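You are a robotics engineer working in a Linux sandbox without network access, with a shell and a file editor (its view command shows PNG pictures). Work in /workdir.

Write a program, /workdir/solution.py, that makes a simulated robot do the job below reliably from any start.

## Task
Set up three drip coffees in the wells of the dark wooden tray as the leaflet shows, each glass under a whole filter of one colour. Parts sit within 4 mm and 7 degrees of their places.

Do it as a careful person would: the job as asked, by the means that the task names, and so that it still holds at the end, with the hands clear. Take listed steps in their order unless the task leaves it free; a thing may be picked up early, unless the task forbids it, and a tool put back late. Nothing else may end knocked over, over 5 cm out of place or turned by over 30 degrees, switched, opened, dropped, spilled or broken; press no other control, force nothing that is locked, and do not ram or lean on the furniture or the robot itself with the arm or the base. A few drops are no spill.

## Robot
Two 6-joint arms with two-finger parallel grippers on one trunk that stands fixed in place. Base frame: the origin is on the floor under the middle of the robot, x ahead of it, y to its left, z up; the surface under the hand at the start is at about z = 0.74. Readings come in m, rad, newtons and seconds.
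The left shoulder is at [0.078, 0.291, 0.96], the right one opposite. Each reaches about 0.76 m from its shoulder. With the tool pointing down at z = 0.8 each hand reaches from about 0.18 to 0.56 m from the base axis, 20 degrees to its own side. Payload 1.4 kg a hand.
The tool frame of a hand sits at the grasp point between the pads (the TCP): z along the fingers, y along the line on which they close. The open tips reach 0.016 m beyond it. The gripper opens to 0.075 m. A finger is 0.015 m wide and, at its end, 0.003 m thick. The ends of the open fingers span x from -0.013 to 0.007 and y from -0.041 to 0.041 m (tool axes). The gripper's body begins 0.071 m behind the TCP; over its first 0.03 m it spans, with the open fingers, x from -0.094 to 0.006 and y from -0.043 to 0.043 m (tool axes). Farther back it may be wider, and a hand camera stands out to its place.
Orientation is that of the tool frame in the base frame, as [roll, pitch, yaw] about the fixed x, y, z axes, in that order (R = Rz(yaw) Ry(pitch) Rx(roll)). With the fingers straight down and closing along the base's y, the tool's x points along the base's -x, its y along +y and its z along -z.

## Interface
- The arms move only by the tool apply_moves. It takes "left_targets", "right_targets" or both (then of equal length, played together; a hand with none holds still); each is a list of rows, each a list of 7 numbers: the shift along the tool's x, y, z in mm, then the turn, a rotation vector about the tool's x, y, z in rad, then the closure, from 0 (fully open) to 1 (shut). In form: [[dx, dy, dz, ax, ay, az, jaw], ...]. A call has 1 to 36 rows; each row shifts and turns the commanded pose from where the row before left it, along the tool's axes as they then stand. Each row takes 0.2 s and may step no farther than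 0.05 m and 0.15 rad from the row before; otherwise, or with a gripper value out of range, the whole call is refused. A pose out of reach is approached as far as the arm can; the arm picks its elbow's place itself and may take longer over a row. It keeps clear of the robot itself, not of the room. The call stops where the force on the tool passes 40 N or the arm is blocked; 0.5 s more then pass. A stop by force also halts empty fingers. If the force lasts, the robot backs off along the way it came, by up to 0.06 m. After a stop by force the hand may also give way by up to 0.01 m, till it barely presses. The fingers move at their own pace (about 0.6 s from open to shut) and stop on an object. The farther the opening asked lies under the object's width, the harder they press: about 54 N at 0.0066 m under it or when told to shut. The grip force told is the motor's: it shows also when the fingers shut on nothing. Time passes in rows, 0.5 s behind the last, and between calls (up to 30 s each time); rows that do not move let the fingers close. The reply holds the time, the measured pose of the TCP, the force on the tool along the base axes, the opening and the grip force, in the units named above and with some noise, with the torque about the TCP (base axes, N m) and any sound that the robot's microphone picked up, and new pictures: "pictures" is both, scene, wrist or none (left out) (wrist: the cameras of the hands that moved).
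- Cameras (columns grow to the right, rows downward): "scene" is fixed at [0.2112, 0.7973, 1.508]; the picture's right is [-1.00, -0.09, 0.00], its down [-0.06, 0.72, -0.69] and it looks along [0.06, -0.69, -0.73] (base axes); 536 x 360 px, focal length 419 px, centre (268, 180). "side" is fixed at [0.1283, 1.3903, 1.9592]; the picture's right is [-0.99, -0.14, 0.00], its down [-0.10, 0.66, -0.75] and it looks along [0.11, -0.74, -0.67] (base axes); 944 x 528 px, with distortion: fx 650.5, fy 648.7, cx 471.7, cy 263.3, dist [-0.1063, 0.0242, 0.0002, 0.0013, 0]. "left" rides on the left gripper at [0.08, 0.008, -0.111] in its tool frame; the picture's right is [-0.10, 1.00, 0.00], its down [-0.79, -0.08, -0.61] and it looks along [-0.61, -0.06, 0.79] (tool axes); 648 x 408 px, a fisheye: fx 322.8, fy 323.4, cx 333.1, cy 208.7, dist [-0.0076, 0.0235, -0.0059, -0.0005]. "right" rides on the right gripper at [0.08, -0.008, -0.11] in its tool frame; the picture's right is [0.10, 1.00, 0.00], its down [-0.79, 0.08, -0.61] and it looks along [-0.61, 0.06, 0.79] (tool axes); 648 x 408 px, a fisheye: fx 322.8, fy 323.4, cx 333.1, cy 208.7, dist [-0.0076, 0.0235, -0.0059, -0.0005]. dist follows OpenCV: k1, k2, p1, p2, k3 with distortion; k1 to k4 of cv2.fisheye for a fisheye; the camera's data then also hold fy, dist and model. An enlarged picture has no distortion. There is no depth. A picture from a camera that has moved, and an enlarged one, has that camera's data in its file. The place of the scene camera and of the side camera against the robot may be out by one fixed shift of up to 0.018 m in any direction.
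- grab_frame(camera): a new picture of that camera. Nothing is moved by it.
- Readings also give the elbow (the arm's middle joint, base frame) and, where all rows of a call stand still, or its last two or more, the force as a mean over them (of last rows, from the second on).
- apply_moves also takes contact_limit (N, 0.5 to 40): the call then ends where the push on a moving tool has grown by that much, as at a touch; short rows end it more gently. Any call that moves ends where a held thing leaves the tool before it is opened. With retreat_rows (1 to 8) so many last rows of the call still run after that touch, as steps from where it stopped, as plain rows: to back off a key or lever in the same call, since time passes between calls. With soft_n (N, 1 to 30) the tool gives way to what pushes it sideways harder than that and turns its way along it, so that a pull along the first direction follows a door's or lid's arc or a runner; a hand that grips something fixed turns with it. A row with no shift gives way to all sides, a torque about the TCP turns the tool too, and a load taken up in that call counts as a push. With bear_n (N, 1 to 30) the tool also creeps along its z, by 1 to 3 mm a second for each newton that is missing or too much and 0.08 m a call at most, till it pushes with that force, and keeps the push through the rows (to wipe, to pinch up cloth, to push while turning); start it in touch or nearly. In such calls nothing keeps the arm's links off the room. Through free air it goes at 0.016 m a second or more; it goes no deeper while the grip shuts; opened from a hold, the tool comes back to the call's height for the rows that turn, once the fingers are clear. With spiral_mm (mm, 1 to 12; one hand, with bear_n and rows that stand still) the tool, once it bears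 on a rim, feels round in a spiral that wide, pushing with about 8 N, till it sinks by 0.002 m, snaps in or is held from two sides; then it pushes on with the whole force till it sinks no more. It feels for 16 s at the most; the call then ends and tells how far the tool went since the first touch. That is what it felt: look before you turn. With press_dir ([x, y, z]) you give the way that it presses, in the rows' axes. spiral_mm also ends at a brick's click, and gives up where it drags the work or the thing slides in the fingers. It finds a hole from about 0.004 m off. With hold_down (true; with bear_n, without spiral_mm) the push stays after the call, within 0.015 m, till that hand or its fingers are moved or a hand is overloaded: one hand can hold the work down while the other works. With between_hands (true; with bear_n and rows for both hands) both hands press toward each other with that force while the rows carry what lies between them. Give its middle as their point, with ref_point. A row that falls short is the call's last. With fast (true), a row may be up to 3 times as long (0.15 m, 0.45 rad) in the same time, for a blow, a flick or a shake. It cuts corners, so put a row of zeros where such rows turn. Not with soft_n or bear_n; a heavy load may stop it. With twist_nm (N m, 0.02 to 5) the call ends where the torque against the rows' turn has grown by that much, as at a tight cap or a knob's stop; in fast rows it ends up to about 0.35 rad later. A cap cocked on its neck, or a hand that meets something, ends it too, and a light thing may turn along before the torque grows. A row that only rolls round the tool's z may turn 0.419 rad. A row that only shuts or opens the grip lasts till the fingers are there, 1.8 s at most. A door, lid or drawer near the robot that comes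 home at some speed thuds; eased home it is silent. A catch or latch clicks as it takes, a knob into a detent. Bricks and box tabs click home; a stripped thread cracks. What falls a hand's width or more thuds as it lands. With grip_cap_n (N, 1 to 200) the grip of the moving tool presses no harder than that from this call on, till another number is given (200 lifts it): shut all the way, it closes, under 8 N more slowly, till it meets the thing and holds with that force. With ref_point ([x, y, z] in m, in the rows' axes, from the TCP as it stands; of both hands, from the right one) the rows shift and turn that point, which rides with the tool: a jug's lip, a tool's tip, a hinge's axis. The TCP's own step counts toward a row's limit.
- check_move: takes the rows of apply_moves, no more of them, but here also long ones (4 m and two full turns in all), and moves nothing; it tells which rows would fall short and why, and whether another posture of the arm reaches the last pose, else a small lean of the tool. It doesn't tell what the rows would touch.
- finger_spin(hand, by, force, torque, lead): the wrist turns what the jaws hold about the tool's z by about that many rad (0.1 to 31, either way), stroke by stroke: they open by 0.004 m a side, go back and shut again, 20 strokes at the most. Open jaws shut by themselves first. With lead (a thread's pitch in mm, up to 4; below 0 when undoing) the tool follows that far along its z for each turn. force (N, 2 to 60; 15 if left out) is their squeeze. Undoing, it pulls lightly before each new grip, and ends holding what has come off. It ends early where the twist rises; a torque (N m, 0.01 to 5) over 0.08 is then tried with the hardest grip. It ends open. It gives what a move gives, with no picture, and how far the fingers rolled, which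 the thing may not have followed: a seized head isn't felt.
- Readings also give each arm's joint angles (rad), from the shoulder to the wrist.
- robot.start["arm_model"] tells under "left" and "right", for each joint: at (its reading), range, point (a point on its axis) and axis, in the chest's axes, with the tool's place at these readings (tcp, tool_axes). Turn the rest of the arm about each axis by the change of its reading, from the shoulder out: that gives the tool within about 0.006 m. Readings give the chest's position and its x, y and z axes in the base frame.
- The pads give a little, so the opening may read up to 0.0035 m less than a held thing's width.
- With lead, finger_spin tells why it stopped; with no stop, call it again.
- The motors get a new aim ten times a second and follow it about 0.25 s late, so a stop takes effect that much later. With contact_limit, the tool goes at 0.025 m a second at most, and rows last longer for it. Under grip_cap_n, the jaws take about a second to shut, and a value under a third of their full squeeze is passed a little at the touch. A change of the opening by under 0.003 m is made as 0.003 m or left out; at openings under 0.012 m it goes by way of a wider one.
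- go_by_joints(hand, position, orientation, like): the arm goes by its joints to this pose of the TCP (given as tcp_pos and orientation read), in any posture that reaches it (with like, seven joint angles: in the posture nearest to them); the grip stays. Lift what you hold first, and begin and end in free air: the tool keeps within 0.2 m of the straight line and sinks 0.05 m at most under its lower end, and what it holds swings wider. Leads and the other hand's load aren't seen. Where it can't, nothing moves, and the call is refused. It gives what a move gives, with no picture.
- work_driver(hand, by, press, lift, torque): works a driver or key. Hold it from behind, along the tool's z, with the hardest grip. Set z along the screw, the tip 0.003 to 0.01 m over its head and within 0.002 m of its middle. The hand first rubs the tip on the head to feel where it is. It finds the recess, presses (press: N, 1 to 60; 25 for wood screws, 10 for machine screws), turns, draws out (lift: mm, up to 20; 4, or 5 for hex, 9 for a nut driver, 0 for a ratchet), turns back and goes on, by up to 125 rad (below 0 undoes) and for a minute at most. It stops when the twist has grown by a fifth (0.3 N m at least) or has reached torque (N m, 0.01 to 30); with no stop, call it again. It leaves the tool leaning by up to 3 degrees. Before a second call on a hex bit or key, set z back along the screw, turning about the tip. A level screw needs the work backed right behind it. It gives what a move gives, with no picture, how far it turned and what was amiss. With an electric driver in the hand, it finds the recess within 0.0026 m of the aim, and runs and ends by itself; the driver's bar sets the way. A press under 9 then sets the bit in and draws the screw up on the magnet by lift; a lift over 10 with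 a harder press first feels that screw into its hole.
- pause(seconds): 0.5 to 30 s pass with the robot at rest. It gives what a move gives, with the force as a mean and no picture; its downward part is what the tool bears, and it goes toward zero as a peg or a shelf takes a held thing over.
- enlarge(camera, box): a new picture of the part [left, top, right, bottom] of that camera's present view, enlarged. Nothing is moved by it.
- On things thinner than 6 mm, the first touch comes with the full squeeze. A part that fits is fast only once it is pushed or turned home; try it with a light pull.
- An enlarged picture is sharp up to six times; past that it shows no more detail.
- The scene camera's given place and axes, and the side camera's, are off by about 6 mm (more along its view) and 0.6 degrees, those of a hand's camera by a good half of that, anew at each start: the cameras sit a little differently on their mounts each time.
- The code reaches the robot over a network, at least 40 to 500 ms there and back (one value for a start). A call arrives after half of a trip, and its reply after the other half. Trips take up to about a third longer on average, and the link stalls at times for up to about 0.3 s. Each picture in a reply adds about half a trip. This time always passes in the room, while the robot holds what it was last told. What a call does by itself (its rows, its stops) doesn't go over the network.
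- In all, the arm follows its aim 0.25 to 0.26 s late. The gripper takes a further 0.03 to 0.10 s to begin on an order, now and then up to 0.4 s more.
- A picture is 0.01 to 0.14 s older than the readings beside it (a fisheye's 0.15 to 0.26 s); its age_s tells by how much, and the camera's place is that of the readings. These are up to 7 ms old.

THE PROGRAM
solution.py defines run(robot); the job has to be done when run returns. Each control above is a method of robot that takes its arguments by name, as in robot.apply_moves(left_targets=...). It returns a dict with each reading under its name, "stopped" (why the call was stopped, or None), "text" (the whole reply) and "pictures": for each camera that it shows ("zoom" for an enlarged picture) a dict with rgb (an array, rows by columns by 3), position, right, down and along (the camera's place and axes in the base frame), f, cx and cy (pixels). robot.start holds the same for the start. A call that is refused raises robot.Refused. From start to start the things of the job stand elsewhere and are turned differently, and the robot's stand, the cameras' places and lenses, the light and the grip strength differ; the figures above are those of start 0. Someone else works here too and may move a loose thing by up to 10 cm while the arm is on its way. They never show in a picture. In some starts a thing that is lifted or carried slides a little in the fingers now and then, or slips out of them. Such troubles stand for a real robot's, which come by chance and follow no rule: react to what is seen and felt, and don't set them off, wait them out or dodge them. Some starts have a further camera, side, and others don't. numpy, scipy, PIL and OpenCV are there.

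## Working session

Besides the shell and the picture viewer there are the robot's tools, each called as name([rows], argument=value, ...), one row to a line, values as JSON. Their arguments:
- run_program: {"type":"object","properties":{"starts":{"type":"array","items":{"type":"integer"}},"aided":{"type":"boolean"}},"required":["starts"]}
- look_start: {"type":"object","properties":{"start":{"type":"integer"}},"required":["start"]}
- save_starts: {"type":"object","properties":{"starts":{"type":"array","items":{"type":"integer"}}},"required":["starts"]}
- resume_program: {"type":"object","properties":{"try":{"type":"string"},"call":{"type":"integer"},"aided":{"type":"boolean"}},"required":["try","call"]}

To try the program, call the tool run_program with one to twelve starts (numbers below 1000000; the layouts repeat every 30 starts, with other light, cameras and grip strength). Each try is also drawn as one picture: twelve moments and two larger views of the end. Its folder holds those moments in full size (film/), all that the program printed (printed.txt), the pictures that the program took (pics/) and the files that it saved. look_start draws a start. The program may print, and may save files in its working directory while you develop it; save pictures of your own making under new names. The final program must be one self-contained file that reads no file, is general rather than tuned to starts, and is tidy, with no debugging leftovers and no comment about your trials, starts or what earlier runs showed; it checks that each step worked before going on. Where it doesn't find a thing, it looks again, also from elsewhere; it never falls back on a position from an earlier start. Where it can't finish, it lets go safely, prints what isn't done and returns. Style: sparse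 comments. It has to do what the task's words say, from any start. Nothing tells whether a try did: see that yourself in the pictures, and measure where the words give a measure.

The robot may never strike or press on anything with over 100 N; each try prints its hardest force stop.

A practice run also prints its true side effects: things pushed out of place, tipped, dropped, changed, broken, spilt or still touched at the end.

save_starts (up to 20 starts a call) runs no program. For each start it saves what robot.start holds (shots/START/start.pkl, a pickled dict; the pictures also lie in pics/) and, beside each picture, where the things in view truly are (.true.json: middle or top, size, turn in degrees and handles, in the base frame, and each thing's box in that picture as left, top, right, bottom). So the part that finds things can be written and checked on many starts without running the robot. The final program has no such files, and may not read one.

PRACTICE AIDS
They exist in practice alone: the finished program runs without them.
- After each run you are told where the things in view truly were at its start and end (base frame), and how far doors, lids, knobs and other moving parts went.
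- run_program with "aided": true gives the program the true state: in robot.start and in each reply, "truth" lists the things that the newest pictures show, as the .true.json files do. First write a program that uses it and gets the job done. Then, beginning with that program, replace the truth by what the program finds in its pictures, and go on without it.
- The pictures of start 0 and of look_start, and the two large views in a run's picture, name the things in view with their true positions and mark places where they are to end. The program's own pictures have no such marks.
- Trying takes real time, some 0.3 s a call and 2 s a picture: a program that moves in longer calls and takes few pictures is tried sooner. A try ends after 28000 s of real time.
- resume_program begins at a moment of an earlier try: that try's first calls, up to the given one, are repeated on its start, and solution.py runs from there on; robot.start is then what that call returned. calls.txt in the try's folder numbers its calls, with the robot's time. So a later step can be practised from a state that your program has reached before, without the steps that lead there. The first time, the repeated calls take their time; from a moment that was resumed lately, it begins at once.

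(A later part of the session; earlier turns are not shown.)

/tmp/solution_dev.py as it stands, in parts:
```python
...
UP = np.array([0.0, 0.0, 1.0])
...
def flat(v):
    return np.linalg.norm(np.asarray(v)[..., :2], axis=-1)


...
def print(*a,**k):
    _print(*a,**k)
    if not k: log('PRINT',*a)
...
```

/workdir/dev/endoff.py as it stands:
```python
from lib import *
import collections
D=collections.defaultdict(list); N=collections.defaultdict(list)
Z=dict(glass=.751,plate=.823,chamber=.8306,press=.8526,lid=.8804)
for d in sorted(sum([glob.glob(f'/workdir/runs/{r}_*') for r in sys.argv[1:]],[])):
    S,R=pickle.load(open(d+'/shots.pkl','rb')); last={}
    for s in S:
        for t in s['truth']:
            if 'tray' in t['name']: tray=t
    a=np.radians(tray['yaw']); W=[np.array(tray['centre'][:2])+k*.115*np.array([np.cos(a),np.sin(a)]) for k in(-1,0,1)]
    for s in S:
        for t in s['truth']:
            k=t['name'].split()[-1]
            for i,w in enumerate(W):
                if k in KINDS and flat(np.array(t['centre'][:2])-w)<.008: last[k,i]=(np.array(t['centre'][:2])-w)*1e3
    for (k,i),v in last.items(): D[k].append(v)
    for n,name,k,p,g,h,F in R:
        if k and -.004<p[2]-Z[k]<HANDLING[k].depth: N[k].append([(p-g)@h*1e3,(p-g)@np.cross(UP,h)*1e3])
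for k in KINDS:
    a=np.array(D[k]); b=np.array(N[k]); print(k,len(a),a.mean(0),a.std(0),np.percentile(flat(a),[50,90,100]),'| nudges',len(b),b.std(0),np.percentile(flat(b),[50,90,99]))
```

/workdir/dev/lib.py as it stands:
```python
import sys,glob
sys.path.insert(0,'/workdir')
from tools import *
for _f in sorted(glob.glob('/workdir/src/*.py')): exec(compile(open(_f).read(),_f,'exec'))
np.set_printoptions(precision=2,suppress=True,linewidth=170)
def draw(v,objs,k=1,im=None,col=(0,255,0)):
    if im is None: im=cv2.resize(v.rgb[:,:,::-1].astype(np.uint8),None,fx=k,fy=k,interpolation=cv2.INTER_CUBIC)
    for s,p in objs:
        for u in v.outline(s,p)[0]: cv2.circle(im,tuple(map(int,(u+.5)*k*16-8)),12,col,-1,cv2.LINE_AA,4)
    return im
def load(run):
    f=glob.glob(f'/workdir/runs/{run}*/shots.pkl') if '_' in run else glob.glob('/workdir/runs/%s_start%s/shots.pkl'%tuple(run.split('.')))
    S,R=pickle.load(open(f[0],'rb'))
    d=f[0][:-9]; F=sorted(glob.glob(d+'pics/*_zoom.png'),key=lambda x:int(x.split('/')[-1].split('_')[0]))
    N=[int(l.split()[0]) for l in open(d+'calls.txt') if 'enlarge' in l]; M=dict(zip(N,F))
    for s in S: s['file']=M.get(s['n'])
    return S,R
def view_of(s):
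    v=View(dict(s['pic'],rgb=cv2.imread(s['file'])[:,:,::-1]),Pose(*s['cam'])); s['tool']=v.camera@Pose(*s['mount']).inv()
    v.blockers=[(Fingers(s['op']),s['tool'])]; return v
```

```bash
cd /workdir/dev && cat > push.py <<'E'
from lib import *
np.set_printoptions(precision=1,suppress=True,linewidth=200,floatmode='fixed')
Z=dict(glass=.751,plate=.823,chamber=.8306,press=.8526,lid=.8804)
for d in sorted(glob.glob('/workdir/runs/048_*'))[:int(sys.argv[1])]:
    S,R=pickle.load(open(d+'/shots.pkl','rb'))
    print(d); last=None
    for r in R:
        if len(r)<10 or r[2] not in sys.argv[2:]: continue
        n,name,k,p,g,h,F,pl,ch,me=r
        A=np.array([h,np.cross(UP,h)])
        if last is None or n-last>25: print(' --',k,name); c0=ch.copy(); p0=pl.copy()
        last=n
        print('  z %5.1f'%((p[2]-Z[k])*1e3),'err',A@(p-g)*1e3,'held-ch',A@(me-ch)*1e3,'ch',A@(ch-c0)*1e3,'pl',A@(pl-p0)*1e3,'ch-pl',A@(ch-pl)*1e3,'zc %.1f'%(me[2]*1e3))
E
python3 push.py 1 press | head -120
```

```text
/workdir/runs/048_start1251
 -- press left
  z  45.3 err [0.1 0.1] held-ch [ 1.4 -0.4] ch [0.0 0.0] pl [0.0 0.0] ch-pl [-1.8  1.3] zc 915.0
  z  42.9 err [-0.2  0.3] held-ch [0.9 0.5] ch [0.0 0.0] pl [0.0 0.0] ch-pl [-1.8  1.3] zc 913.0
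  z  41.5 err [0.3 0.1] held-ch [ 1.4 -0.4] ch [0.0 0.0] pl [0.0 0.0] ch-pl [-1.8  1.3] zc 911.0
  z  39.6 err [-0.1  0.4] held-ch [ 1.4 -0.4] ch [0.0 0.0] pl [0.0 0.0] ch-pl [-1.8  1.3] zc 910.0
  z  36.7 err [0.9 0.4] held-ch [ 1.4 -0.4] ch [0.0 0.0] pl [0.0 0.0] ch-pl [-1.8  1.3] zc 906.0
  z  31.9 err [-1.3 -0.0] held-ch [-0.9 -0.5] ch [0.0 0.0] pl [0.0 0.0] ch-pl [-1.8  1.3] zc 901.0
  z  31.4 err [-1.0  0.0] held-ch [0.0 0.0] ch [0.0 0.0] pl [0.0 0.0] ch-pl [-1.8  1.3] zc 901.0
  z  31.4 err [1.8 0.6] held-ch [0.9 0.5] ch [ 1.4 -0.4] pl [0.0 0.0] ch-pl [-0.5  0.9] zc 901.0
  z  28.5 err [1.0 0.6] held-ch [0.0 0.0] ch [ 1.4 -0.4] pl [0.0 0.0] ch-pl [-0.5  0.9] zc 897.0
  z  24.0 err [-0.5 -0.2] held-ch [-1.4  0.4] ch [ 1.4 -0.4] pl [0.0 0.0] ch-pl [-0.5  0.9] zc 893.0
  z  19.8 err [ 0.3 -1.1] held-ch [0.0 0.0] ch [ 1.4 -0.4] pl [0.0 0.0] ch-pl [-0.5  0.9] zc 890.0
  z  15.4 err [-0.8  0.2] held-ch [-1.4  0.4] ch [ 1.4 -0.4] pl [0.0 0.0] ch-pl [-0.5  0.9] zc 885.0
  z  11.9 err [0.1 0.2] held-ch [0.0 0.0] ch [ 1.4 -0.4] pl [0.0 0.0] ch-pl [-0.5  0.9] zc 882.0
  z   8.6 err [ 0.5 -0.1] held-ch [0.0 0.0] ch [ 1.4 -0.4] pl [0.0 0.0] ch-pl [-0.5  0.9] zc 879.0
  z   5.7 err [-0.1 -0.0] held-ch [0.0 0.0] ch [ 1.4 -0.4] pl [0.0 0.0] ch-pl [-0.5  0.9] zc 875.0
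  z   2.7 err [0.0 0.2] held-ch [0.0 0.0] ch [ 1.4 -0.4] pl [0.0 0.0] ch-pl [-0.5  0.9] zc 872.0
  z   0.2 err [-0.1 -0.9] held-ch [0.0 0.0] ch [ 1.4 -0.4] pl [0.0 0.0] ch-pl [-0.5  0.9] zc 870.0
 -- press right
  z  52.4 err [-0.6  0.8] held-ch [1.8 1.3] ch [0.0 0.0] pl [0.0 0.0] ch-pl [-0.9  0.5] zc 921.0
  z  49.1 err [0.1 0.9] held-ch [1.8 1.3] ch [0.0 0.0] pl [0.0 0.0] ch-pl [-0.9  0.5] zc 917.0
  z  45.9 err [ 0.4 -0.9] held-ch [ 1.8 -0.9] ch [0.0 0.0] pl [0.0 0.0] ch-pl [-0.9  0.5] zc 914.0
  z  43.5 err [-0.2  0.3] held-ch [ 1.8 -0.9] ch [0.0 0.0] pl [0.0 0.0] ch-pl [-0.9  0.5] zc 911.0
  z  40.6 err [-0.4 -0.1] held-ch [ 1.8 -0.9] ch [0.0 0.0] pl [0.0 0.0] ch-pl [-0.9  0.5] zc 909.0
  z  37.4 err [ 0.7 -0.3] held-ch [ 2.2 -0.0] ch [0.0 0.0] pl [0.0 0.0] ch-pl [-0.9  0.5] zc 906.0
  z  33.3 err [-0.2 -0.2] held-ch [ 1.8 -0.9] ch [0.0 0.0] pl [0.0 0.0] ch-pl [-0.9  0.5] zc 901.0
  z  30.7 err [-1.1 -0.2] held-ch [0.0 0.0] ch [ 0.9 -0.5] pl [ 0.9 -0.5] ch-pl [-0.9  0.5] zc 897.0
  z  25.7 err [ 0.7 -0.1] held-ch [1.3 0.4] ch [ 0.9 -0.5] pl [ 1.8 -0.9] ch-pl [-1.8  0.9] zc 894.0
  z  21.5 err [-0.2 -0.8] held-ch [0.0 0.0] ch [ 1.8 -0.9] pl [ 1.8 -0.9] ch-pl [-0.9  0.5] zc 890.0
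  z  18.6 err [0.3 0.0] held-ch [0.5 0.9] ch [ 1.8 -0.9] pl [ 1.8 -0.9] ch-pl [-0.9  0.5] zc 887.0
  z  13.7 err [0.1 1.3] held-ch [0.5 0.9] ch [ 1.8 -0.9] pl [ 1.8 -0.9] ch-pl [-0.9  0.5] zc 881.0
  z  11.5 err [ 0.6 -0.6] held-ch [0.5 0.9] ch [ 1.8 -0.9] pl [ 1.8 -0.9] ch-pl [-0.9  0.5] zc 880.0
  z   7.5 err [-0.6  0.4] held-ch [-0.4  1.3] ch [ 1.8 -0.9] pl [ 1.8 -0.9] ch-pl [-0.9  0.5] zc 876.0
  z   4.2 err [0.4 0.3] held-ch [0.5 0.9] ch [ 1.8 -0.9] pl [ 1.8 -0.9] ch-pl [-0.9  0.5] zc 873.0
  z   2.1 err [-0.3  0.3] held-ch [-0.4  1.3] ch [ 1.8 -0.9] pl [ 1.8 -0.9] ch-pl [-0.9  0.5] zc 870.0
  z   1.2 err [-0.1  0.2] held-ch [0.0 0.0] ch [ 2.2 -0.0] pl [ 1.8 -0.9] ch-pl [-0.4  1.3] zc 870.0
  z   1.2 err [ 0.0 -0.1] held-ch [0.0 0.0] ch [ 2.2 -0.0] pl [ 1.8 -0.9] ch-pl [-0.4  1.3] zc 870.0
  z   1.1 err [ 0.1 -0.1] held-ch [0.0 0.0] ch [ 2.2 -0.0] pl [ 1.8 -0.9] ch-pl [-0.4  1.3] zc 870.0
 -- press right
  z  46.0 err [ 0.7 -0.1] held-ch [2.0 0.9] ch [0.0 0.0] pl [0.0 0.0] ch-pl [ 2.2 -0.5] zc 914.0
  z  42.9 err [-0.1 -0.2] held-ch [0.6 0.8] ch [0.0 0.0] pl [0.0 0.0] ch-pl [ 2.2 -0.5] zc 911.0
  z  40.3 err [-1.1  0.1] held-ch [-0.2  1.4] ch [0.0 0.0] pl [0.0 0.0] ch-pl [ 2.2 -0.5] zc 908.0
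  z  35.6 err [0.9 0.2] held-ch [2.0 0.9] ch [0.0 0.0] pl [0.0 0.0] ch-pl [ 2.2 -0.5] zc 905.0
  z  32.5 err [-0.4 -0.0] held-ch [0.6 0.8] ch [0.0 0.0] pl [0.0 0.0] ch-pl [ 2.2 -0.5] zc 901.0
  z  26.1 err [-0.2  0.7] held-ch [0.6 0.8] ch [0.6 0.8] pl [0.6 0.8] ch-pl [ 2.2 -0.5] zc 895.0
  z  23.2 err [-0.6 -0.9] held-ch [-0.8  0.6] ch [0.6 0.8] pl [0.6 0.8] ch-pl [ 2.2 -0.5] zc 892.0
  z  20.3 err [0.4 0.8] held-ch [0.6 0.8] ch [0.6 0.8] pl [0.6 0.8] ch-pl [ 2.2 -0.5] zc 889.0
  z  19.9 err [ 1.0 -0.1] held-ch [0.6 0.8] ch [0.6 0.8] pl [2.0 0.9] ch-pl [ 0.8 -0.6] zc 889.0
  z  15.2 err [ 0.2 -0.5] held-ch [0.0 0.0] ch [0.6 0.8] pl [2.0 0.9] ch-pl [ 0.8 -0.6] zc 884.0
  z  13.0 err [ 0.8 -0.4] held-ch [0.6 0.8] ch [0.6 0.8] pl [2.0 0.9] ch-pl [ 0.8 -0.6] zc 882.0
  z   8.4 err [-0.6 -0.0] held-ch [-0.8  0.6] ch [0.6 0.8] pl [2.0 0.9] ch-pl [ 0.8 -0.6] zc 877.0
  z   7.3 err [ 0.8 -0.3] held-ch [0.6 0.8] ch [0.6 0.8] pl [2.0 0.9] ch-pl [ 0.8 -0.6] zc 877.0
  z   3.9 err [-0.1 -0.3] held-ch [0.0 0.0] ch [0.6 0.8] pl [2.0 0.9] ch-pl [ 0.8 -0.6] zc 873.0
  z   2.3 err [-0.0 -0.4] held-ch [0.0 0.0] ch [0.6 0.8] pl [2.0 0.9] ch-pl [ 0.8 -0.6] zc 871.0
  z   0.6 err [0.4 0.4] held-ch [0.6 0.8] ch [0.6 0.8] pl [2.0 0.9] ch-pl [ 0.8 -0.6] zc 870.0
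```

```bash
cd /workdir/dev && cat > push2.py <<'E'
from lib import *
import collections
np.set_printoptions(precision=2,suppress=True,linewidth=200,floatmode='fixed')
Z=dict(glass=.751,plate=.823,chamber=.8306,press=.8526,lid=.8804)
for kind,bins in (('chamber',[60,20,12,8,4,1.5,-3]),('press',[60,40,35,30,25,15,5,-3]),('lid',[40,15,9,6,3,1.2,-3])):
  D=collections.defaultdict(list)
  for d in sorted(sum([glob.glob(f'/workdir/runs/{r}_*') for r in sys.argv[1:]],[])):
    S,R=pickle.load(open(d+'/shots.pkl','rb')); last=None
    for r in R:
        if len(r)<10 or r[2]!=kind: continue
        n,name,k,p,g,h,F,pl,ch,me=r
        if flat(me-pl)>.01: continue
        A=np.array([h,np.cross(UP,h)])
        if last is None or n-last>25: c0=ch.copy(); p0=pl.copy()
        last=n; z=(p[2]-Z[k])*1e3
        b=[i for i in range(len(bins)-1) if bins[i]>=z>bins[i+1]]
        ref=pl if k=='chamber' else ch
        if b: D[b[0]].append(np.r_[A@(p-g),A@(me-ref),A@(me-ref-(p-g)),A@(ch-c0) if k!='chamber' else [0,0],A@(pl-p0),me[2]-p[2]]*1e3)
  print(kind,'   err | held-bearer | same less err | ch moved | pl moved | dz')
  for b in sorted(D): a=np.array(D[b]); print('  ',bins[b],len(a),a.mean(0),'sd',a.std(0)[[0,4,6]])
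E
python3 push2.py 048; cat ../src/d_arm.py
```

```text
chamber    err | held-bearer | same less err | ch moved | pl moved | dz
   60 12 [-0.25 -0.19 -0.22 -0.03  0.04  0.15  0.00  0.00  0.00  0.00 28.09] sd [0.44 0.68 0.00]
   20 42 [-0.07  0.06 -0.02  0.46  0.05  0.40  0.00  0.00  0.00  0.00 28.15] sd [0.78 0.64 0.00]
   12 16 [ 0.16 -0.02  0.34  0.42  0.18  0.44  0.00  0.00  0.00  0.00 27.97] sd [0.83 0.51 0.00]
   8 18 [ 0.00  0.06  0.13  0.86  0.13  0.80  0.00  0.00  0.01  0.08 28.14] sd [0.58 0.46 0.00]
   4 14 [ 0.02  0.10  0.19  0.91  0.17  0.82  0.00  0.00 -0.19  0.10 28.36] sd [0.72 0.49 0.00]
   1.5 18 [ 0.00  0.06  0.05  1.19  0.04  1.13  0.00  0.00  0.04  0.03 28.36] sd [0.40 0.26 0.00]
press    err | held-bearer | same less err | ch moved | pl moved | dz
   60 50 [ 0.04  0.01  0.87  0.16  0.82  0.14  0.00  0.00  0.00  0.00 16.13] sd [0.55 0.69 0.00]
   40 28 [ 0.07  0.09  0.77  0.29  0.71  0.19  0.00  0.00  0.00  0.00 16.16] sd [0.83 0.68 0.00]
   35 21 [-0.18 -0.21  0.57 -0.06  0.75  0.15  0.11 -0.04  0.05 -0.05 16.12] sd [0.82 0.83 0.34]
   30 18 [-0.12 -0.01  0.25  0.15  0.38  0.16  0.34  0.00  0.25 -0.11 16.25] sd [0.59 0.67 0.45]
   25 32 [ 0.04 -0.04  0.13  0.22  0.10  0.26  0.59  0.02  0.40 -0.21 16.47] sd [0.51 0.51 0.56]
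   15 37 [ 0.11 -0.00  0.12  0.24  0.01  0.24  0.84  0.13  0.70  0.06 16.42] sd [0.67 0.59 0.63]
   5 36 [ 0.10  0.04  0.09  0.27 -0.01  0.22  0.91  0.11  0.79  0.07 16.50] sd [0.41 0.45 0.76]
lid    err | held-bearer | same less err | ch moved | pl moved | dz
   40 33 [ 0.14 -0.01  0.58  0.39  0.43  0.40  0.00  0.00  0.00  0.00 13.76] sd [0.89 0.48 0.00]
   15 30 [ 0.15  0.12  0.66  0.71  0.51  0.59  0.00  0.00  0.00  0.00 13.68] sd [0.78 0.67 0.00]
   9 22 [-0.05  0.10  0.30  0.85  0.36  0.75  0.10 -0.03 -0.10 -0.03 13.68] sd [1.83 0.75 0.44]
   6 19 [-0.17 -0.16  0.50  0.51  0.68  0.67 -0.15  0.00 -0.30 -0.07 13.70] sd [1.11 0.68 0.37]
   3 21 [ 0.40 -0.08  0.57  0.49  0.17  0.57  0.30  0.37 -0.18  0.22 13.49] sd [0.86 0.57 0.47]
   1.2 20 [-0.12  0.03  0.23  0.24  0.36  0.20  0.14  0.08 -0.14  0.12 13.95] sd [0.93 0.43 0.29]


# ---------------------------------------------------------------- arms

class Belief:
    """One Kalman state for the errors of both arms and the places of all things."""

    def __init__(self):
        self.x, self.P = np.zeros(0), np.zeros((0, 0))

    def add(self, sigmas):
        index = len(self.x) + np.arange(len(sigmas))
        self.x, self.P = np.r_[self.x, np.zeros(len(sigmas))], block_diag(self.P, spread(sigmas))
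        return index

    def forget(self, index, mean, sigmas, keep=0.0):
        self.x[index] = keep * self.x[index] + (1 - keep) * np.asarray(mean)
        self.P[index] *= keep
        self.P[:, index] *= keep
        self.P[index, index] += (1 - keep ** 2) * np.square(sigmas)

    def slope(self, function, index, x):
        value, H = function(x), np.zeros((6, len(x)))
        for i in index:
            H[:, i] = (function(x + 1e-6 * (np.arange(len(x)) == i)) - value) / 1e-6
        return value, H

    def update(self, misfit, index, weights, noise, limit=np.inf):
        """Drives weights @ misfit(x) toward zero, unless that is too unlikely."""
        x = self.x
        for _ in range(2):
            value, H = self.slope(misfit, index, x)
            value, H = weights @ (value + H @ (self.x - x)), weights @ H
            S = H @ self.P @ H.T + noise
            gain = np.linalg.solve(S, H @ self.P).T
            x = self.x - gain @ value
        if value @ np.linalg.solve(S, value) > limit:
            return False
        P = self.P - gain @ S @ gain.T
        self.x, self.P = x, (P + P.T) / 2
        return True


class Chain:
    """An arm as six angles: swing, shoulder, elbow, wrist pitch, wrist yaw and roll."""

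    def __init__(self, model, chest):
        points, axes = np.array(model["point"]) + chest, unit(model["axis"])
        tool = Pose(np.array(model["tcp"]) + chest, np.array(model["tool_axes"]).T)
        self.base = np.r_[points[0, :2], points[1, 2]]
        plane = np.array([np.cross(axes[1], UP), UP])
        wrist = points[6] + axes[6] * ((points[5] - points[6]) @ axes[6])
        self.offset = plane[0] @ (points[1] - self.base)
        self.links = np.linalg.norm(np.diff([points[1], points[3], points[4], wrist], axis=0) @ plane.T, axis=1)
        self.wrist = tool.into(wrist)
        sign = np.sign([axes[0, 2], 1, 1, 1, axes[5] @ np.cross(tool.R[:, 2], axes[1]), axes[6] @ tool.R[:, 2]])
        room = (np.array(model["range"]) - np.array(model["at"])[:, None])[[0, 1, 3, 4, 5, 6]]
        self.low, self.high = np.sort(self.angles(tool)[:, None] + room * sign[:, None]).T

    def solve(self, p, R):
        """The angles for many poses at once, and the reach left over."""
        w = p + R @ self.wrist - self.base
        swing = np.arctan2(w[..., 1], w[..., 0])
        out = np.stack([np.cos(swing), np.sin(swing), 0 * swing], -1)
        across, y, z = np.cross(UP, out), R[..., 1], R[..., 2]
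        pitch = np.arctan2((z * out).sum(-1), z[..., 2]) % (2 * np.pi)
        yaw = np.arcsin(np.clip((z * across).sum(-1), -1, 1))
        side = unit(np.cross(across, z))
        roll = np.arctan2(-(y * side).sum(-1), (y * np.cross(z, side)).sum(-1))
        a, b, c = self.links
        r, h = (w * out).sum(-1) - self.offset - c * np.sin(pitch), w[..., 2] - c * np.cos(pitch)
        elbow = np.arccos(np.clip((r * r + h * h - a * a - b * b) / (2 * a * b), -1, 1))
        shoulder = np.arctan2(r, h) - np.arctan2(b * np.sin(elbow), a + b * np.cos(elbow))
        return np.stack([swing, shoulder, elbow, pitch - shoulder - elbow, yaw, roll], -1), a + b - np.hypot(r, h)

    def angles(self, pose):
        return self.solve(pose.p, pose.R)[0]

    def pose(self, angles):
        swing, pitch, links = angles[..., :1], np.cumsum(angles[..., 1:4], -1), self.links[:, None]
        out = np.concatenate([np.cos(swing), np.sin(swing), 0 * swing], -1)
        wrist = self.base + out * (self.offset + np.sin(pitch) @ links) + UP * (np.cos(pitch) @ links)
        R = Rotation.from_euler("ZYX", np.concatenate([swing, pitch[..., 2:], -angles[..., 4:5]], -1)).as_matrix()
        R = R @ rot(angles[..., 5:] * UP)
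        return Pose(wrist - R @ self.wrist, R)

    def swing(self, p):
        return azimuth(p - self.base)

    def outward(self, p):
        return unit((p - self.base) * [1, 1, 0])


class Trouble(Exception):
    pass


@dataclass
class Shot:
    arm: object
    picture: dict
    angles: np.ndarray
    opening: float


class Arm:
    """Moves in true poses: the belief holds how far the joints, the tool and the base are from their readings."""
    STEADY = np.repeat([0.04, 0.003, 0.02, 0.004], [6, 3, 3, 3])
    PASSING = np.repeat([0.0012, 0.005], 3)
    FRICTION = np.radians([0.3, 0.8, 0.5, 0.55, 0.55, 0.45])
    PLAY = np.radians([0.3, 1.1, 0.3, 0.5, 0.5, 0.5])  # what a joint needs extra to turn back
    WIDEST = 0.075

    def __init__(self, robot, name, belief):
        self.robot, self.name, self.belief = robot, name, belief
        self.side = 1 if name == "left" else -1
        self.chain = Chain(robot.start["arm_model"][name], np.array(robot.start["chest position"]))
        self.index = belief.add(np.r_[self.STEADY, self.PASSING])
        self.jaw, self.load, self.grip = 0.0, None, None
        self.way, self.adrift, self.parked = np.ones(6), True, False
        self.take(robot.start)
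        self.aim, self.seen_at = self.chain.pose(self.angles), self.angles
        self.lens = robot.start["pictures"][name]
        self.mount = self.aim.inv() @ camera_of(self.lens)
        # taken together, the errors leave the fingertips within millimetres of their reading
        middle = np.array([0.42, 0.1 * self.side, 0.82])
        read = Pose(middle, tool_rot(self.chain.swing(middle), 0.3))
        belief.update(lambda x: self.tool_at(self.chain.angles(read), x) - read, self.index[:15], np.eye(3, 6),
                      spread([0.003] * 3))

    def take(self, reply):
        R = Rotation.from_euler("xyz", reply[self.name + "_orientation"]).as_matrix()
        self.angles = self.chain.angles(Pose(np.array(reply[self.name + "_tcp_pos"]), R))
        self.opening, self.joints = reply[self.name + "_opening"], list(reply[self.name + "_joint angles"])
        self.short = f"{self.name} hand out of reach" in reply.get("text", "")
        self.adrift |= self.short

    def call(self, control, **arguments):
        try:
            return getattr(self.robot, control)(**arguments)
        except self.robot.Refused as refusal:
            raise Trouble(f"{control} was refused: {refusal}") from refusal

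    def tool_at(self, angles, x):
        e = x[self.index]
        tool = self.chain.pose(angles + e[:6]) @ Pose(e[6:9], rot(e[9:12]))
        return tool.moved(e[15:] + np.r_[e[12:15], 0, 0, 0])

    def solve(self, p, R):
        e = self.belief.x[self.index]
        R = rot(-e[18:]) @ R @ rot(-e[9:12])
        angles, spare = self.chain.solve(p - e[12:15] - e[15:18] - R @ e[6:9], R)
        return angles - e[:6], spare

    def angles_for(self, tool):
        return self.solve(tool.p, tool.R)[0]

    @property
    def tool(self):
        return self.tool_at(self.angles, self.belief.x)

    @property
    def empty(self):
        return self.opening < 0.002

    def arrive(self, angles):
        keep = np.exp(-0.01 - np.linalg.norm(angles - self.seen_at))
        self.belief.forget(self.index[15:], 0, self.PASSING, keep)
        self.seen_at = angles

    def send(self, aims, step):
        """Runs through these commanded angles; tells why the arm stopped early, if it did."""
        rows, aim = [], self.aim
        low, high = self.chain.low + 0.01, self.chain.high - 0.01
        for goal in (self.chain.pose(np.clip(angles, low, high)) for angles in aims):
            change = goal - aim
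            count = int(max(np.linalg.norm(change[:3]) / step, np.linalg.norm(change[3:]) / 0.13)) + 1
            for left in range(count, 0, -1):
                shift, turn = (goal - aim).reshape(2, 3) @ aim.R / left
                shift, turn = np.round(shift / MM, 1), np.round(turn, 3)  # as finely as the robot takes them
                aim = aim @ Pose(shift * MM, rot(turn))
                rows.append(([*map(float, np.r_[shift, turn]), self.jaw], aim))
        for first in range(0, len(rows), 36):
            targets, reached = zip(*rows[first:first + 36])
            reply = self.call("apply_moves", **{self.name + "_targets": list(targets)})
            self.take(reply)
            self.aim, self.parked = reached[-1], False
            measured = self.chain.pose(self.angles)
            astray = np.linalg.norm((self.aim - measured) * np.repeat([1, 0.1], 3)) > 0.025
            if reply["stopped"] or self.short and astray:
                self.aim, self.adrift = measured, True
                raise Trouble(f"the {self.name} arm stopped: {reply['stopped'] or 'it cannot go there'}")

    def follow(self, tools, step=0.03):
        """Passes through these poses, each joint led by its friction."""
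        path = np.array([self.angles] + [self.angles_for(tool) for tool in tools])
        turns = np.diff(path, axis=0)
        for turn in turns:
            self.way = np.where(np.abs(turn) > 0.0015, np.sign(turn), self.way)
        self.send(path[1:] + 0.6 * self.FRICTION * np.clip(turns / 0.004, -1, 1), step)

    def straight(self, tool, step=0.015):
        start = self.tool
        change = tool - start
        count = int(max(np.linalg.norm(change[:3]) / (0.8 * step), np.linalg.norm(change[3:]) / 0.1)) + 1
        self.follow([start.moved(change * (k + 1) / count) for k in range(count)], step)

    def nudge(self, point, goal):
        """One step of feedback that brings a point of the tool, with the tool's axes, to a pose close by."""
        def at(angles):
            return self.tool_at(angles, self.belief.x) @ upright(point)

        now, weights = at(self.angles), 1 / np.array([0.0005, 0.0005, 0.001, 0.003, 0.003, 0.003])
        slope = np.array([(at(self.angles + step) - now) * weights for step in 1e-5 * np.eye(6)]) / 1e-5
        turn = np.linalg.solve(slope @ slope.T + np.eye(6) / 0.03 ** 2, slope @ (weights * (goal - now)))
        back = turn * self.way < -0.0015
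        self.way = np.where(back, -self.way, self.way)
        lag = self.chain.angles(self.aim) - self.angles + back * self.way * self.PLAY
        self.send([self.angles + np.clip(lag, -0.06, 0.06) + 0.85 * turn], 0.005)

    def anchor(self):
        """Makes the commanded pose known again, in free air."""
        aim = self.chain.pose(self.angles)
        with suppress(Trouble):
            self.take(self.call("go_by_joints", hand=self.name, position=aim.p.tolist(), like=self.joints,
                                orientation=Rotation.from_matrix(aim.R).as_euler("xyz").tolist()))
            self.aim, self.adrift = aim, False

    def open_to(self, width, **options):
        self.jaw = float(np.clip(1 - width / self.WIDEST, 0, 1))
        self.take(self.call("apply_moves", **{self.name + "_targets": [[0] * 6 + [self.jaw]] * 3}, **options))

    def shoot(self, around=None):
        """An undistorted picture of these points of the tool frame, or a wide one."""
        box = np.array([-210, -200, 210, 40])
        if around is not None:
            q = self.mount.into(around)
            uv = self.lens["f"] * unit(q[:, :2]) * np.arctan2(flat(q), q[:, 2])[:, None]
            box = np.clip(np.r_[uv.min(0), uv.max(0)], [-220, -200, -160, -160], [160, 60, 220, 110])
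        box = np.maximum(box + [self.lens["cx"], self.lens["cy"]] * 2, 0)
        self.take(self.call("pause", seconds=0.5))
        reply = self.call("enlarge", camera=self.name, box=[int(edge) for edge in box])
        return Shot(self, reply["pictures"]["zoom"], self.angles, self.opening)

    def calibrate(self):
        """Finds where the camera truly sits from the outline of the fingers."""
        shot = self.shoot(np.array([[7, -55, -10], [7, 55, -10], [7, 0, -50], [20, 0, 30]]) * MM)
        prior = spread_about(self.mount.p, 0.004, 0.005)
        fit = View(shot.picture, self.mount).fit(Fingers(shot.opening), upright([0, 0, 0]), prior)
        if fit is None or fit.quality < 0.7:
            return False
        self.mount = fit.pose.inv() @ self.mount
        return True
```

```bash
cd /workdir/dev && python3 endoff.py 033 034 035 048; cat ../src/b_shapes.py; cat ../src/e_world.py
```

```text
# ---------------------------------------------------------------- shapes

def ring(radius, z, count):
    a = np.linspace(0, 2 * np.pi, count, endpoint=False)
    return np.c_[radius * np.cos(a), radius * np.sin(a), z + 0 * a], np.c_[-np.sin(a), np.cos(a), 0 * a]


def line(a, b, step=2.5 * MM):
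    count = int(np.linalg.norm(b - a) / step) + 1
    return a + np.outer((np.arange(count) + 0.5) / count, b - a), np.tile(unit(b - a), (count, 1))


def join(pieces):
    return tuple(np.vstack(column) for column in zip(*pieces))


def behind_turned(profile, points, eye):
    """Which points a body of revolution hides from the eye."""
    length = np.linalg.norm(eye - points, axis=1, keepdims=True)
    ray = (eye - points) / length
    r0, z0 = profile[:-1].T
    dr, dz = np.diff(profile, axis=0).T
    dz = np.where(np.abs(dz) < 1e-5, 1e-5, dz)
    at, rate = r0 + dr / dz * (points[:, 2:] - z0), dr / dz * ray[:, 2:]
    a = (ray[:, :2] ** 2).sum(1, keepdims=True) - rate ** 2
    b = (points[:, :2] * ray[:, :2]).sum(1, keepdims=True) - at * rate
    disc = b * b - a * ((points[:, :2] ** 2).sum(1, keepdims=True) - at ** 2)
    hit = False
    for sign in (1, -1):
        t = (sign * np.sqrt(np.maximum(disc, 0)) - b) / a
        u = (points[:, 2:] + t * ray[:, 2:] - z0) / dz
        hit = hit | ((disc > 0) & (t > 0.25 * MM) & (t < length) & (u >= 0) & (u <= 1)).any(1)
    return hit


class Shape:
    least = 0.2  # the share of its outline that it takes to fit it
    plain = 1.0  # how plainly its edges show


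class Round(Shape):
    """A turned part, in mm as (radius, height): its section, and the edges that show in a picture."""

    def __init__(self, body, rings, near=(), far=(), sides=(), hull=None, plain=1.0):
        self.body, self.hull = np.array(body) * MM, np.array(hull or body) * MM
        self.rings, self.sides = np.array([*rings, *near, *far]) * MM, np.array(sides) * MM
        self.halves = [0] * len(rings) + [1] * len(near) + [-1] * len(far)
        self.radius, self.height = self.hull.max(0)
        self.middle, self.plain = UP * self.height / 2, plain

    def edges(self, eye):
        pieces = []
        for (r, z), half in zip(self.rings, self.halves):
            points, along = ring(r, z, max(16, int(r * 2400)))
            kept = half * (points[:, :2] * unit(eye - points)[:, :2]).sum(1) >= abs(half) * 0.1 * r
            pieces.append((points[kept], along[kept]))
        for r0, z0, r1, z1 in self.sides:
            cosine = (r0 + (r1 - r0) / (z1 - z0) * (eye[2] - z0)) / max(flat(eye), 1e-6)
            for sign in (1, -1) if abs(cosine) < 0.95 else ():
                a = np.arctan2(eye[1], eye[0]) + sign * np.arccos(cosine)
                out = np.array([np.cos(a), np.sin(a), 0])
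                pieces.append(line(out * r0 + UP * z0, out * r1 + UP * z1))
        points, along = join(pieces)
        shown = ~behind_turned(self.body, points, eye)
        return points[shown], along[shown]

    def hides(self, points, eye):
        return behind_turned(self.hull, points, eye)

    def cage(self, wider=0.0, deeper=0.0):
        return np.vstack([ring(self.radius + wider, z, 12)[0] for z in (-deeper, self.height)])


class Tray(Shape):
    half = np.array([180, 55]) * MM
    height, floor, pitch, well, corner = np.array([18, 11, 115, 27.3, 12]) * MM
    radius, least = 0.19, 0.08

    def edges(self, eye):
        circle, along = ring(1.0, 0.0, 64)
        top = UP * self.height
        pieces = [(circle * self.well + top + [k * self.pitch, 0, 0], along) for k in (-1, 0, 1)]
        (a, b), c = self.half, self.corner
        for sign in (1, -1):
            pieces.append(line(top + [c - a, sign * b, 0], top + [a - c, sign * b, 0], 5 * MM))
            pieces.append(line(top + [sign * a, c - b, 0], top + [sign * a, b - c, 0]))
        return join(pieces)

    def hides(self, points, eye):
        at = points + (eye - points) * ((self.height - points[:, 2:]) / (eye[2] - points[:, 2:]))
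        in_well = np.hypot((at[:, 0] + self.pitch / 2) % self.pitch - self.pitch / 2, at[:, 1]) < self.well
        return (points[:, 2] < self.height) & (np.abs(at[:, :2]) < self.half).all(1) & ~in_well


class Stand:
    """The beam that carries the arms."""
    front, side, top = 0.165, 0.44, 0.865

    @classmethod
    def distance(cls, points):
        return outside(points[..., 0] - cls.front, np.abs(points[..., 1]) - cls.side, points[..., 2] - cls.top)

    @classmethod
    def hides(cls, points, eye):
        share = np.clip((cls.top - 0.001 - points[:, 2:]) / (eye[..., 2:] - points[:, 2:] + 1e-9), 0, 1)
        return cls.distance(points + (eye - points) * share) < 0


class Fingers(Shape):
    """Both fingers in the tool frame; y is counted outward from the pad."""
    outer = np.array([(6.5, 0.6, 16), (6.5, 2.0, 16), (6.65, 2.9, 15), (6.8, 7.6, -11.6), (7.0, 22.25, -47)]) * MM
    inner = np.array([(6.0, 0.15, 16), (-4.15, 0.05, 15.75), (-16.75, 0.05, 2), (-45.45, 1.95, -30)]) * MM

    def __init__(self, opening):
        self.gap = np.array([0, opening / 2, 0])

    def edges(self, eye):
        pieces = []
        for side in (1, -1):
            faces_eye = self.gap[1] - side * eye[1] > 8 * MM
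            for path in (self.outer, self.inner) if faces_eye else (self.outer,):
                path = (path + self.gap) * [1, side, 1]
                pieces += [line(a, b, 0.8 * MM) for a, b in zip(path, path[1:])]
        return join(pieces)

    def hides(self, points, eye):
        ray, margin = points - eye, 1.2 * MM
        t = (self.outer[0, 0] - eye[0]) / ray[:, 0]
        _, y, z = (eye + ray * t[:, None]).T
        out, crosses = np.abs(y) - self.gap[1], (t > 0) & (t < 1)
        thick = np.interp(z, np.array([-55, -11.6, 16]) * MM, np.array([26, 7.6, 2.9]) * MM)
        hit = crosses & ((z < -58 * MM) | (z < 16 * MM + margin) & (out > -margin) & (out < thick + margin))
        for side in (1, -1):
            t = (side * (self.gap[1] - margin) - eye[1]) / (ray[:, 1] + 1e-9)
            x, _, z = (eye + ray * t[:, None]).T
            hit |= (t > 0) & (t < 1) & (z < 16 * MM + margin) & (x < 7 * MM) & (x > 0.87 * z - 20 * MM)
        return hit


SHAPES = {
    "glass": Round(body=[(0, 9), (24, 9), (24.6, 20), (0, 20)], hull=[(0, 0), (26, 0), (30.8, 78), (0, 78)],
                   rings=[(30.38, 77.1), (28.26, 76.97)], near=[(25.83, 10.6), (26.07, 2.36)], far=[(22.9, 21.7)],
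                   sides=[(26.35, 6, 30.2, 75)]),
    "plate": Round(body=[(0, 0), (25.5, 0), (25.5, 6), (39.7, 6), (40.75, 8.5), (39.9, 8.5), (39.9, 7.4), (31.8, 7.4),
                         (31.8, 15.6), (30.4, 15.6), (30.4, 7.3), (25.2, 7.3), (25.2, 1.5), (0, 1.5)],
                   rings=[(40.9, 9.06)], near=[(39.72, 5.95), (31.88, 16.02)],
                   far=[(39.76, 9.22), (30.34, 16.02), (25.03, 8)]),
    "chamber": Round(body=[(0, 0), (26, 0), (27.5, 2.3), (27.5, 53.5), (29.45, 53.5), (29.45, 56), (26.7, 56),
                           (26.7, 22), (0, 22)],
                     rings=[(26.67, 56.11), (29.54, 56.16), (27.79, 2.13)], sides=[(27.76, 5, 27.76, 52)]),
    "press": Round(body=[(0, 0), (24.3, 0.7), (24.4, 3.6), (23.6, 3.6), (23.6, 1.8), (2.8, 1.8), (2.8, 19), (5.7, 21),
                         (5.3, 32.6), (0, 32.6)],
                   rings=[(24.56, 3.72), (5.39, 32.75)], near=[(24.48, 0.62)], far=[(23.37, 4.45)],
                   sides=[(5.8, 22, 5.8, 31), (2.9, 5, 2.9, 18)]),
    "lid": Round(body=[(0, 0), (25, 0), (25, 6), (30.5, 6), (30.9, 7.2), (5, 12), (5, 15.5), (7.2, 17.5),
                       (7.1, 26.5), (5.8, 27.9), (0, 27.9)],
                 rings=[(31.07, 7.33), (6.0, 27.95)], near=[(30.9, 5.6)], sides=[(7.28, 18, 7.28, 26)]),
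    "tray": Tray(),
}
LYING = Round(body=[(0, 9), (24, 9), (24.6, 20), (0, 20)], hull=[(0, 0), (26, 0), (30.8, 78), (0, 78)],
              rings=[(30.3, 77.3), (24.4, 20.3)], near=[(24.3, 9.3), (26, 1)], sides=[(26.3, 6, 30.6, 76)],
              plain=0.8)  # how a glass shows on its side
LYING_LEAN = 1.51


def post(kind, pose):
    """The upright cylinder round a part, as x, y, radius and top."""
    hull = pose.out(np.vstack([ring(r, z, 8)[0] for r, z in SHAPES[kind].hull]))
    middle = (hull.min(0) + hull.max(0)) / 2
    return [*middle[:2], flat(hull - middle).max(), hull[:, 2].max()]


# ---------------------------------------------------------------- what is where

RAIL = 0.024
MARKS = {"glass": [(29.3, 77), (24.5, 20)], "plate": [(41, 8), (31, 15.4)], "chamber": [(26.5, 56), (29.5, 56)],
         "press": [(24.5, 3)], "lid": [(31, 7)], "tray": [(27.3, 18)]}  # the clearest circles, in mm
CLEAR = {"glass": 0.57, "plate": 0.6, "chamber": 0.68, "press": 0.61, "lid": 0.68, "tray": 0.6}  # least fit of a find


class Part:
    def __init__(self, belief, kind, colour):
        self.belief, self.kind, self.colour = belief, kind, colour
        self.index = belief.add(np.zeros(4))
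        self.standing = False  # its place is known and no hand holds it
        self.slot = None  # which coffee it has become part of
        self.merit, self.sightings = 0.0, 0  # how clearly and how often it has been seen there
        self.slant = np.eye(3)
        self.tries, self.last_seen = 0, None

    def __str__(self):
        return f"{self.colour} {self.kind}"

    def pose_in(self, x):
        return Pose(x[self.index[:3]], self.slant @ rot(UP * x[self.index[3]]))

    @property
    def pose(self):
        return self.pose_in(self.belief.x)

    @property
    def askew(self):
        return self.slant[2, 2] < 1

    @property
    def toppled(self):
        return self.kind == "glass" and self.slant[2, 2] < 0.5

    @property
    def shape(self):
        return LYING if self.toppled else SHAPES[self.kind]

    @property
    def sighted(self):
        return self.standing and self.merit > 0

    @property
    def sure(self):
        return self.sighted and self.sightings > 1 + self.askew

    def put(self, p, sigma, yaw=0.0):
        turns = self.kind == "tray"
        self.belief.forget(self.index, [*p, yaw * turns], [sigma, sigma, 0.0003, 0.2 * turns])
        self.standing, self.slant = True, np.eye(3)

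    def lay(self, fit):
        """Notes a sighting that is not upright."""
        self.belief.forget(self.index, [*fit.pose.p, 0], [0.005, 0.005, 0.005, 0])
        self.standing, self.slant = True, levelled(fit.pose.R[:, 2]).T
        self.merit, self.sightings = fit.merit, 1

    def loosen(self, sigma):
        self.belief.P[self.index[:2], self.index[:2]] += sigma ** 2


class World:
    def __init__(self, belief):
        self.belief = belief
        self.tray = Part(belief, "tray", "wooden")
        self.parts = [Part(belief, kind, "clear" if kind == "glass" else colour)
                      for kind in KINDS for colour in COLOURS]
        self.blank = belief.x.copy(), belief.P.copy()

    def standing(self):
        return [part for part in [self.tray] + self.parts if part.standing]

    def unsure(self):
        return [part for part in [self.tray] + self.parts if not part.sure]

    def jostle(self, parts, sigma):
        """Allows for these parts having slid, together or each by itself."""
        for part in parts:
            part.loosen(0.5 * sigma)
            for other in parts:
                self.belief.P[part.index[:2], other.index[:2]] += sigma ** 2

    def start_over(self):
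        self.belief.x, self.belief.P = map(np.copy, self.blank)
        for part in self.standing():
            part.standing = False

    def take_stock(self, shots):
        """Finds the things in the survey's pictures; the richest go first, as they pin down the arms' errors best."""
        def richness(shot):
            self.start_over()
            return len(self.digest(shot, search=True)[1])

        shots = sorted(shots, key=richness, reverse=True)
        for first in (0, 2, 4, 1):
            self.start_over()
            for shot in shots[first:] + shots[:first]:
                self.digest(shot, search=True)
            if len(self.unsure()) < 5:
                return

    def aim_view(self, view, shot, subject=None, centre=None):
        """Sets the view's camera as now believed, and all that may hide the subject."""
        arm = shot.arm
        tool = arm.tool_at(shot.angles, self.belief.x)
        view.camera = tool @ arm.mount
        view.blockers = [(Fingers(shot.opening), tool), (Stand, upright([0, 0, 0]))]
        if arm.load not in (None, subject):
            view.blockers.append((arm.load.shape, tool @ arm.grip))
        if centre is not None:
            sight = unit(centre - view.camera.p)
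            for part in self.standing():
                pose = part.pose
                miss = np.linalg.norm(np.cross(pose.p - view.camera.p, sight))
                if part is not subject and miss < part.shape.radius + subject.shape.radius + 0.06:
                    view.blockers.append((part.shape, pose))

    def misfit(self, shot, part, seen):
        arm, index = shot.arm, np.r_[shot.arm.index, part.index]
        return (lambda x: arm.tool_at(shot.angles, x) @ arm.mount @ seen - part.pose_in(x)), index

    def track(self, view, shot, part, slack=(0.001, 0.02)):
        """Fits a part about where it is believed to be."""
        pose = part.pose
        self.aim_view(view, shot, part, pose.p)
        _, H = self.belief.slope(*self.misfit(shot, part, view.camera.inv() @ pose), self.belief.x)
        fit = view.fit(part.shape, pose, H @ self.belief.P @ H.T + spread(np.repeat(slack, 3)))
        least = 0.33 if part.kind == "lid" and part.slot is not None else 0.45  # a seated lid has faint edges
        return fit if fit and fit.share > part.shape.least and fit.quality > least else None

    def absorb(self, view, shot, part, fit, limit=30):
        sight = fit.pose.p - view.camera.p
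        doubt = 0.002 + 0.25 * np.linalg.norm(sight) / (view.f * min(part.shape.radius, 0.25 * fit.share))
        floor = block_diag(np.outer(sight, sight) * doubt ** 2 + spread([0.0002] * 3),
                           spread([0.004 + doubt + 0.1 * part.askew] * 3))
        noise = 1.5 ** 2 * np.eye(6) + fit.grasp @ floor @ fit.grasp.T
        if not self.belief.update(*self.misfit(shot, part, view.camera.inv() @ fit.pose), fit.grasp, noise, limit):
            return False
        if part.askew:
            part.slant = levelled(fit.pose.R[:, 2]).T
        part.merit, part.sightings = max(part.merit, fit.merit), part.sightings + 1
        return True

    def in_sight(self, view, shot, part):
        """What share of a part's outline the view should show."""
        pose = part.pose
        self.aim_view(view, shot)
        reach = np.linalg.norm(pose.p - view.camera.p)
        if view.f / reach < 600 or not view.framed(pose.p, -view.f * part.shape.radius / reach):
            return 0.0
        self.aim_view(view, shot, part, pose.p)
        return view.outline(part.shape, pose)[3]

    def looks_right(self, view, part, fit):
        """In a wide picture, a loose part has to match in colour too unless its outline leaves no doubt."""
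        loose = part is not self.tray and part.slot is None
        if not loose or view.f > 600 or fit.share < 0.6 or part.sure and fit.quality > CLEAR[part.kind]:
            return True
        if part.toppled:
            return part.sure or view.lying_match(fit.pose).max() > 0.1
        return part.askew or colour_of(view, part.kind, fit.pose) in (part.colour, UNCLEAR)

    def digest(self, shot, search=False, skip=None):
        """Takes in a picture; gives its view and the things that it confirms."""
        shot.arm.arrive(shot.angles)
        view = View(shot.picture, None)
        self.aim_view(view, shot)
        confirmed, doubted = [], []
        for part in sorted(self.standing(), key=lambda part: np.linalg.norm(part.pose.p - view.camera.p)):
            sunk = part.kind == "press" and part.slot is not None
            share = 0.0 if part is skip or sunk else self.in_sight(view, shot, part)
            if share > 1.2 * part.shape.least:
                fit = self.track(view, shot, part, (0.002, 0.05) if part.askew else (0.001, 0.02))
                if fit and self.looks_right(view, part, fit) and self.absorb(view, shot, part, fit):
                    confirmed.append(part)
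                elif share > 0.7:
                    doubted.append(part)
        for part in doubted:
            part.merit = 0.0
        if search:
            self.search(view, shot, confirmed)
        self.aim_view(view, shot)
        return view, confirmed

    def guesses(self, view, shot):
        """What each circle in the picture could be, as (kind, pose, prior)."""
        self.aim_view(view, shot)
        eye, level = view.camera.p, TABLE + 0.02
        arm = shot.arm
        _, H = self.belief.slope(lambda x: arm.tool_at(shot.angles, x) @ arm.mount - view.camera, arm.index,
                                 self.belief.x)
        turn = (H @ self.belief.P @ H.T)[3:, 3:]
        for centre, radius in view.circles(level):
            row = np.r_[UP, np.cross(centre - eye, UP)] @ H
            slack = 0.012 + 2.5 * np.sqrt(row @ self.belief.P @ row)
            for kind, marks in MARKS.items():
                for r, z in np.array(marks) * MM:
                    p = eye + (centre - eye) * r / radius - UP * z
                    if -slack < p[2] - TABLE < slack + RAIL * (kind != "tray") and lean(eye - p) < 1.2:
                        sight = (p - eye) * 0.03
                        prior = block_diag(np.outer(sight, sight) + spread([0.0015] * 3), turn + spread([0.02] * 3))
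                        yield kind, upright(p), prior

    def search(self, view, shot, confirmed):
        """Looks all over a picture for the things that it has not confirmed."""
        found, wells = [], []
        for kind, guess, prior in self.guesses(view, shot):
            if kind == "tray":
                wells.append((guess, prior))
            elif not self.covered(view, guess.p + SHAPES[kind].middle, confirmed):
                fit = colour_of(view, kind, guess) and view.fit(SHAPES[kind], guess, prior)
                colour = fit and fit.share > 0.6 and fit.quality > CLEAR[kind] and colour_of(view, kind, fit.pose)
                if colour and colour != UNCLEAR and (self.on_tray(fit.pose.p) or on_wood(view, kind, fit.pose)):
                    found.append((kind, colour, fit))
        if self.tray not in confirmed:
            found += [("tray", self.tray.colour, fit) for fit in self.trays(view, wells)]
        camera = view.camera
        for kind, colour, fit in sorted(found, key=lambda entry: (entry[0] != "plate", -entry[2].quality)):
            self.aim_view(view, shot)
            fit.pose = view.camera @ camera.inv() @ fit.pose
            if kind == "tray" or not self.covered(view, fit.pose.p + SHAPES[kind].middle, confirmed):
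                part = self.identify(kind, colour, fit, confirmed)
                if part and self.settle(view, shot, part, fit):
                    confirmed.append(part)

    def trays(self, view, wells):
        """Fits of the tray on pairs of circles. Its wells look alike, so it is tried one well along as well."""
        shape = self.tray.shape
        for (well, prior), (other, _) in permutations(wells, 2):
            step = other.p - well.p
            if abs(flat(step) / Tray.pitch - 1) < 0.12 and abs(step[1]) > abs(step[0]):
                fit = view.fit(shape, upright(well.p, azimuth(step) % np.pi), prior + spread([0] * 5, 0.03))
                if fit and fit.quality > 0.55:
                    along = [fit.pose @ upright([k * Tray.pitch, 0, 0]) for k in (-1, 1)]
                    fits = [fit] + [view.fit(shape, pose, spread([0.003] * 3, [0.02] * 3)) for pose in along]
                    fit = max(filter(None, fits), key=lambda fit: fit.share * (fit.quality - 0.5))
                    if fit.share > 0.55 and fit.quality > CLEAR["tray"]:
                        yield fit

    def search_toppled(self, view, shot, glass):
        """Looks all over a picture for a glass that lies on its side."""
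        self.aim_view(view, shot)
        others = [other for other in self.parts if other.standing and other is not glass]
        guesses = view.lying_glasses() if view.wood is not None else []
        free = (pose for pose in guesses if not self.covered(view, pose.out(LYING.middle), others, 0.04))
        best = 0.07
        for guess in islice(free, 20):
            self.aim_view(view, shot, glass, guess.p)
            fit = view.fit(LYING, guess, spread_about(guess.R @ LYING.middle, 0.003, np.array([0.02, 0.02, 0.07])))
            if fit and fit.share > 0.6 and fit.quality > 0.45 and on_wood(view, "glass", fit.pose):
                score = fit.quality * view.lying_match(fit.pose).max()
                if score > best:
                    best = score
                    glass.lay(fit)

    @staticmethod
    def covered(view, point, parts, within=0.022):
        return any(part.kind != "tray" and np.linalg.norm(np.cross(
            part.pose.out(part.shape.middle) - view.camera.p, unit(point - view.camera.p))) < within for part in parts)

    def identify(self, kind, colour, fit, confirmed):
        """Which thing a new sighting is: one that stood about there, or one that is not where it was."""
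        alike = [part for part in [self.tray] + self.parts if (part.kind, part.colour) == (kind, colour)
                 and part.slot is None and part not in confirmed]
        alike.sort(key=lambda part: flat(part.pose.p - fit.pose.p))
        near = [part for part in alike if part.standing and flat(part.pose.p - fit.pose.p) < 0.04]
        lost = [part for part in alike if not part.sighted]
        weak = [part for part in alike if part.merit + 0.1 < fit.merit]
        return next(iter(near + lost + weak), None)

    def on_tray(self, p):
        return self.tray.standing and (np.abs(self.tray.pose.into(p)[:2]) < Tray.half).all()

    def settle(self, view, shot, part, fit):
        """Stands a part where it was seen, on what bears it there, unless something clearer stands there."""
        rivals = [other for other in self.parts if other.standing and part not in (other, self.tray)
                  and flat(other.pose.p - fit.pose.p) < max(other.shape.radius, part.shape.radius)]
        for other in rivals:
            favour = 0.2 * ((part.kind == "plate") - (other.kind == "plate"))
            if other.slot is not None or other.merit > fit.merit + favour:
                return False
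        before = self.belief.x.copy(), self.belief.P.copy(), dict(vars(part))
        levels = [RAIL, 0.0] if part.kind == "plate" else [0.0]
        if part is not self.tray and self.on_tray(fit.pose.p):
            in_well = abs((self.tray.pose.into(fit.pose.p)[0] / Tray.pitch + 0.5) % 1 - 0.5) * Tray.pitch < 0.006
            levels = [Tray.floor, Tray.height] if in_well else [Tray.height]
        for level in levels:
            part.put([*fit.pose.p[:2], TABLE + level], 0.1, azimuth(fit.pose.R[:, 0]))
            part.merit, part.sightings = 0.0, 0
            if self.absorb(view, shot, part, fit, 20):
                for other in rivals:
                    other.standing = False
                return True
        self.belief.x, self.belief.P = before[:2]
        vars(part).update(before[2])
        return FalseTraceback (most recent call last):
  File "/workdir/dev/endoff.py", line 17, in <module>
    for n,name,k,p,g,h,F in R:
        ^^^^^^^^^^^^^^^^
ValueError: too many values to unpack (expected 7)
```

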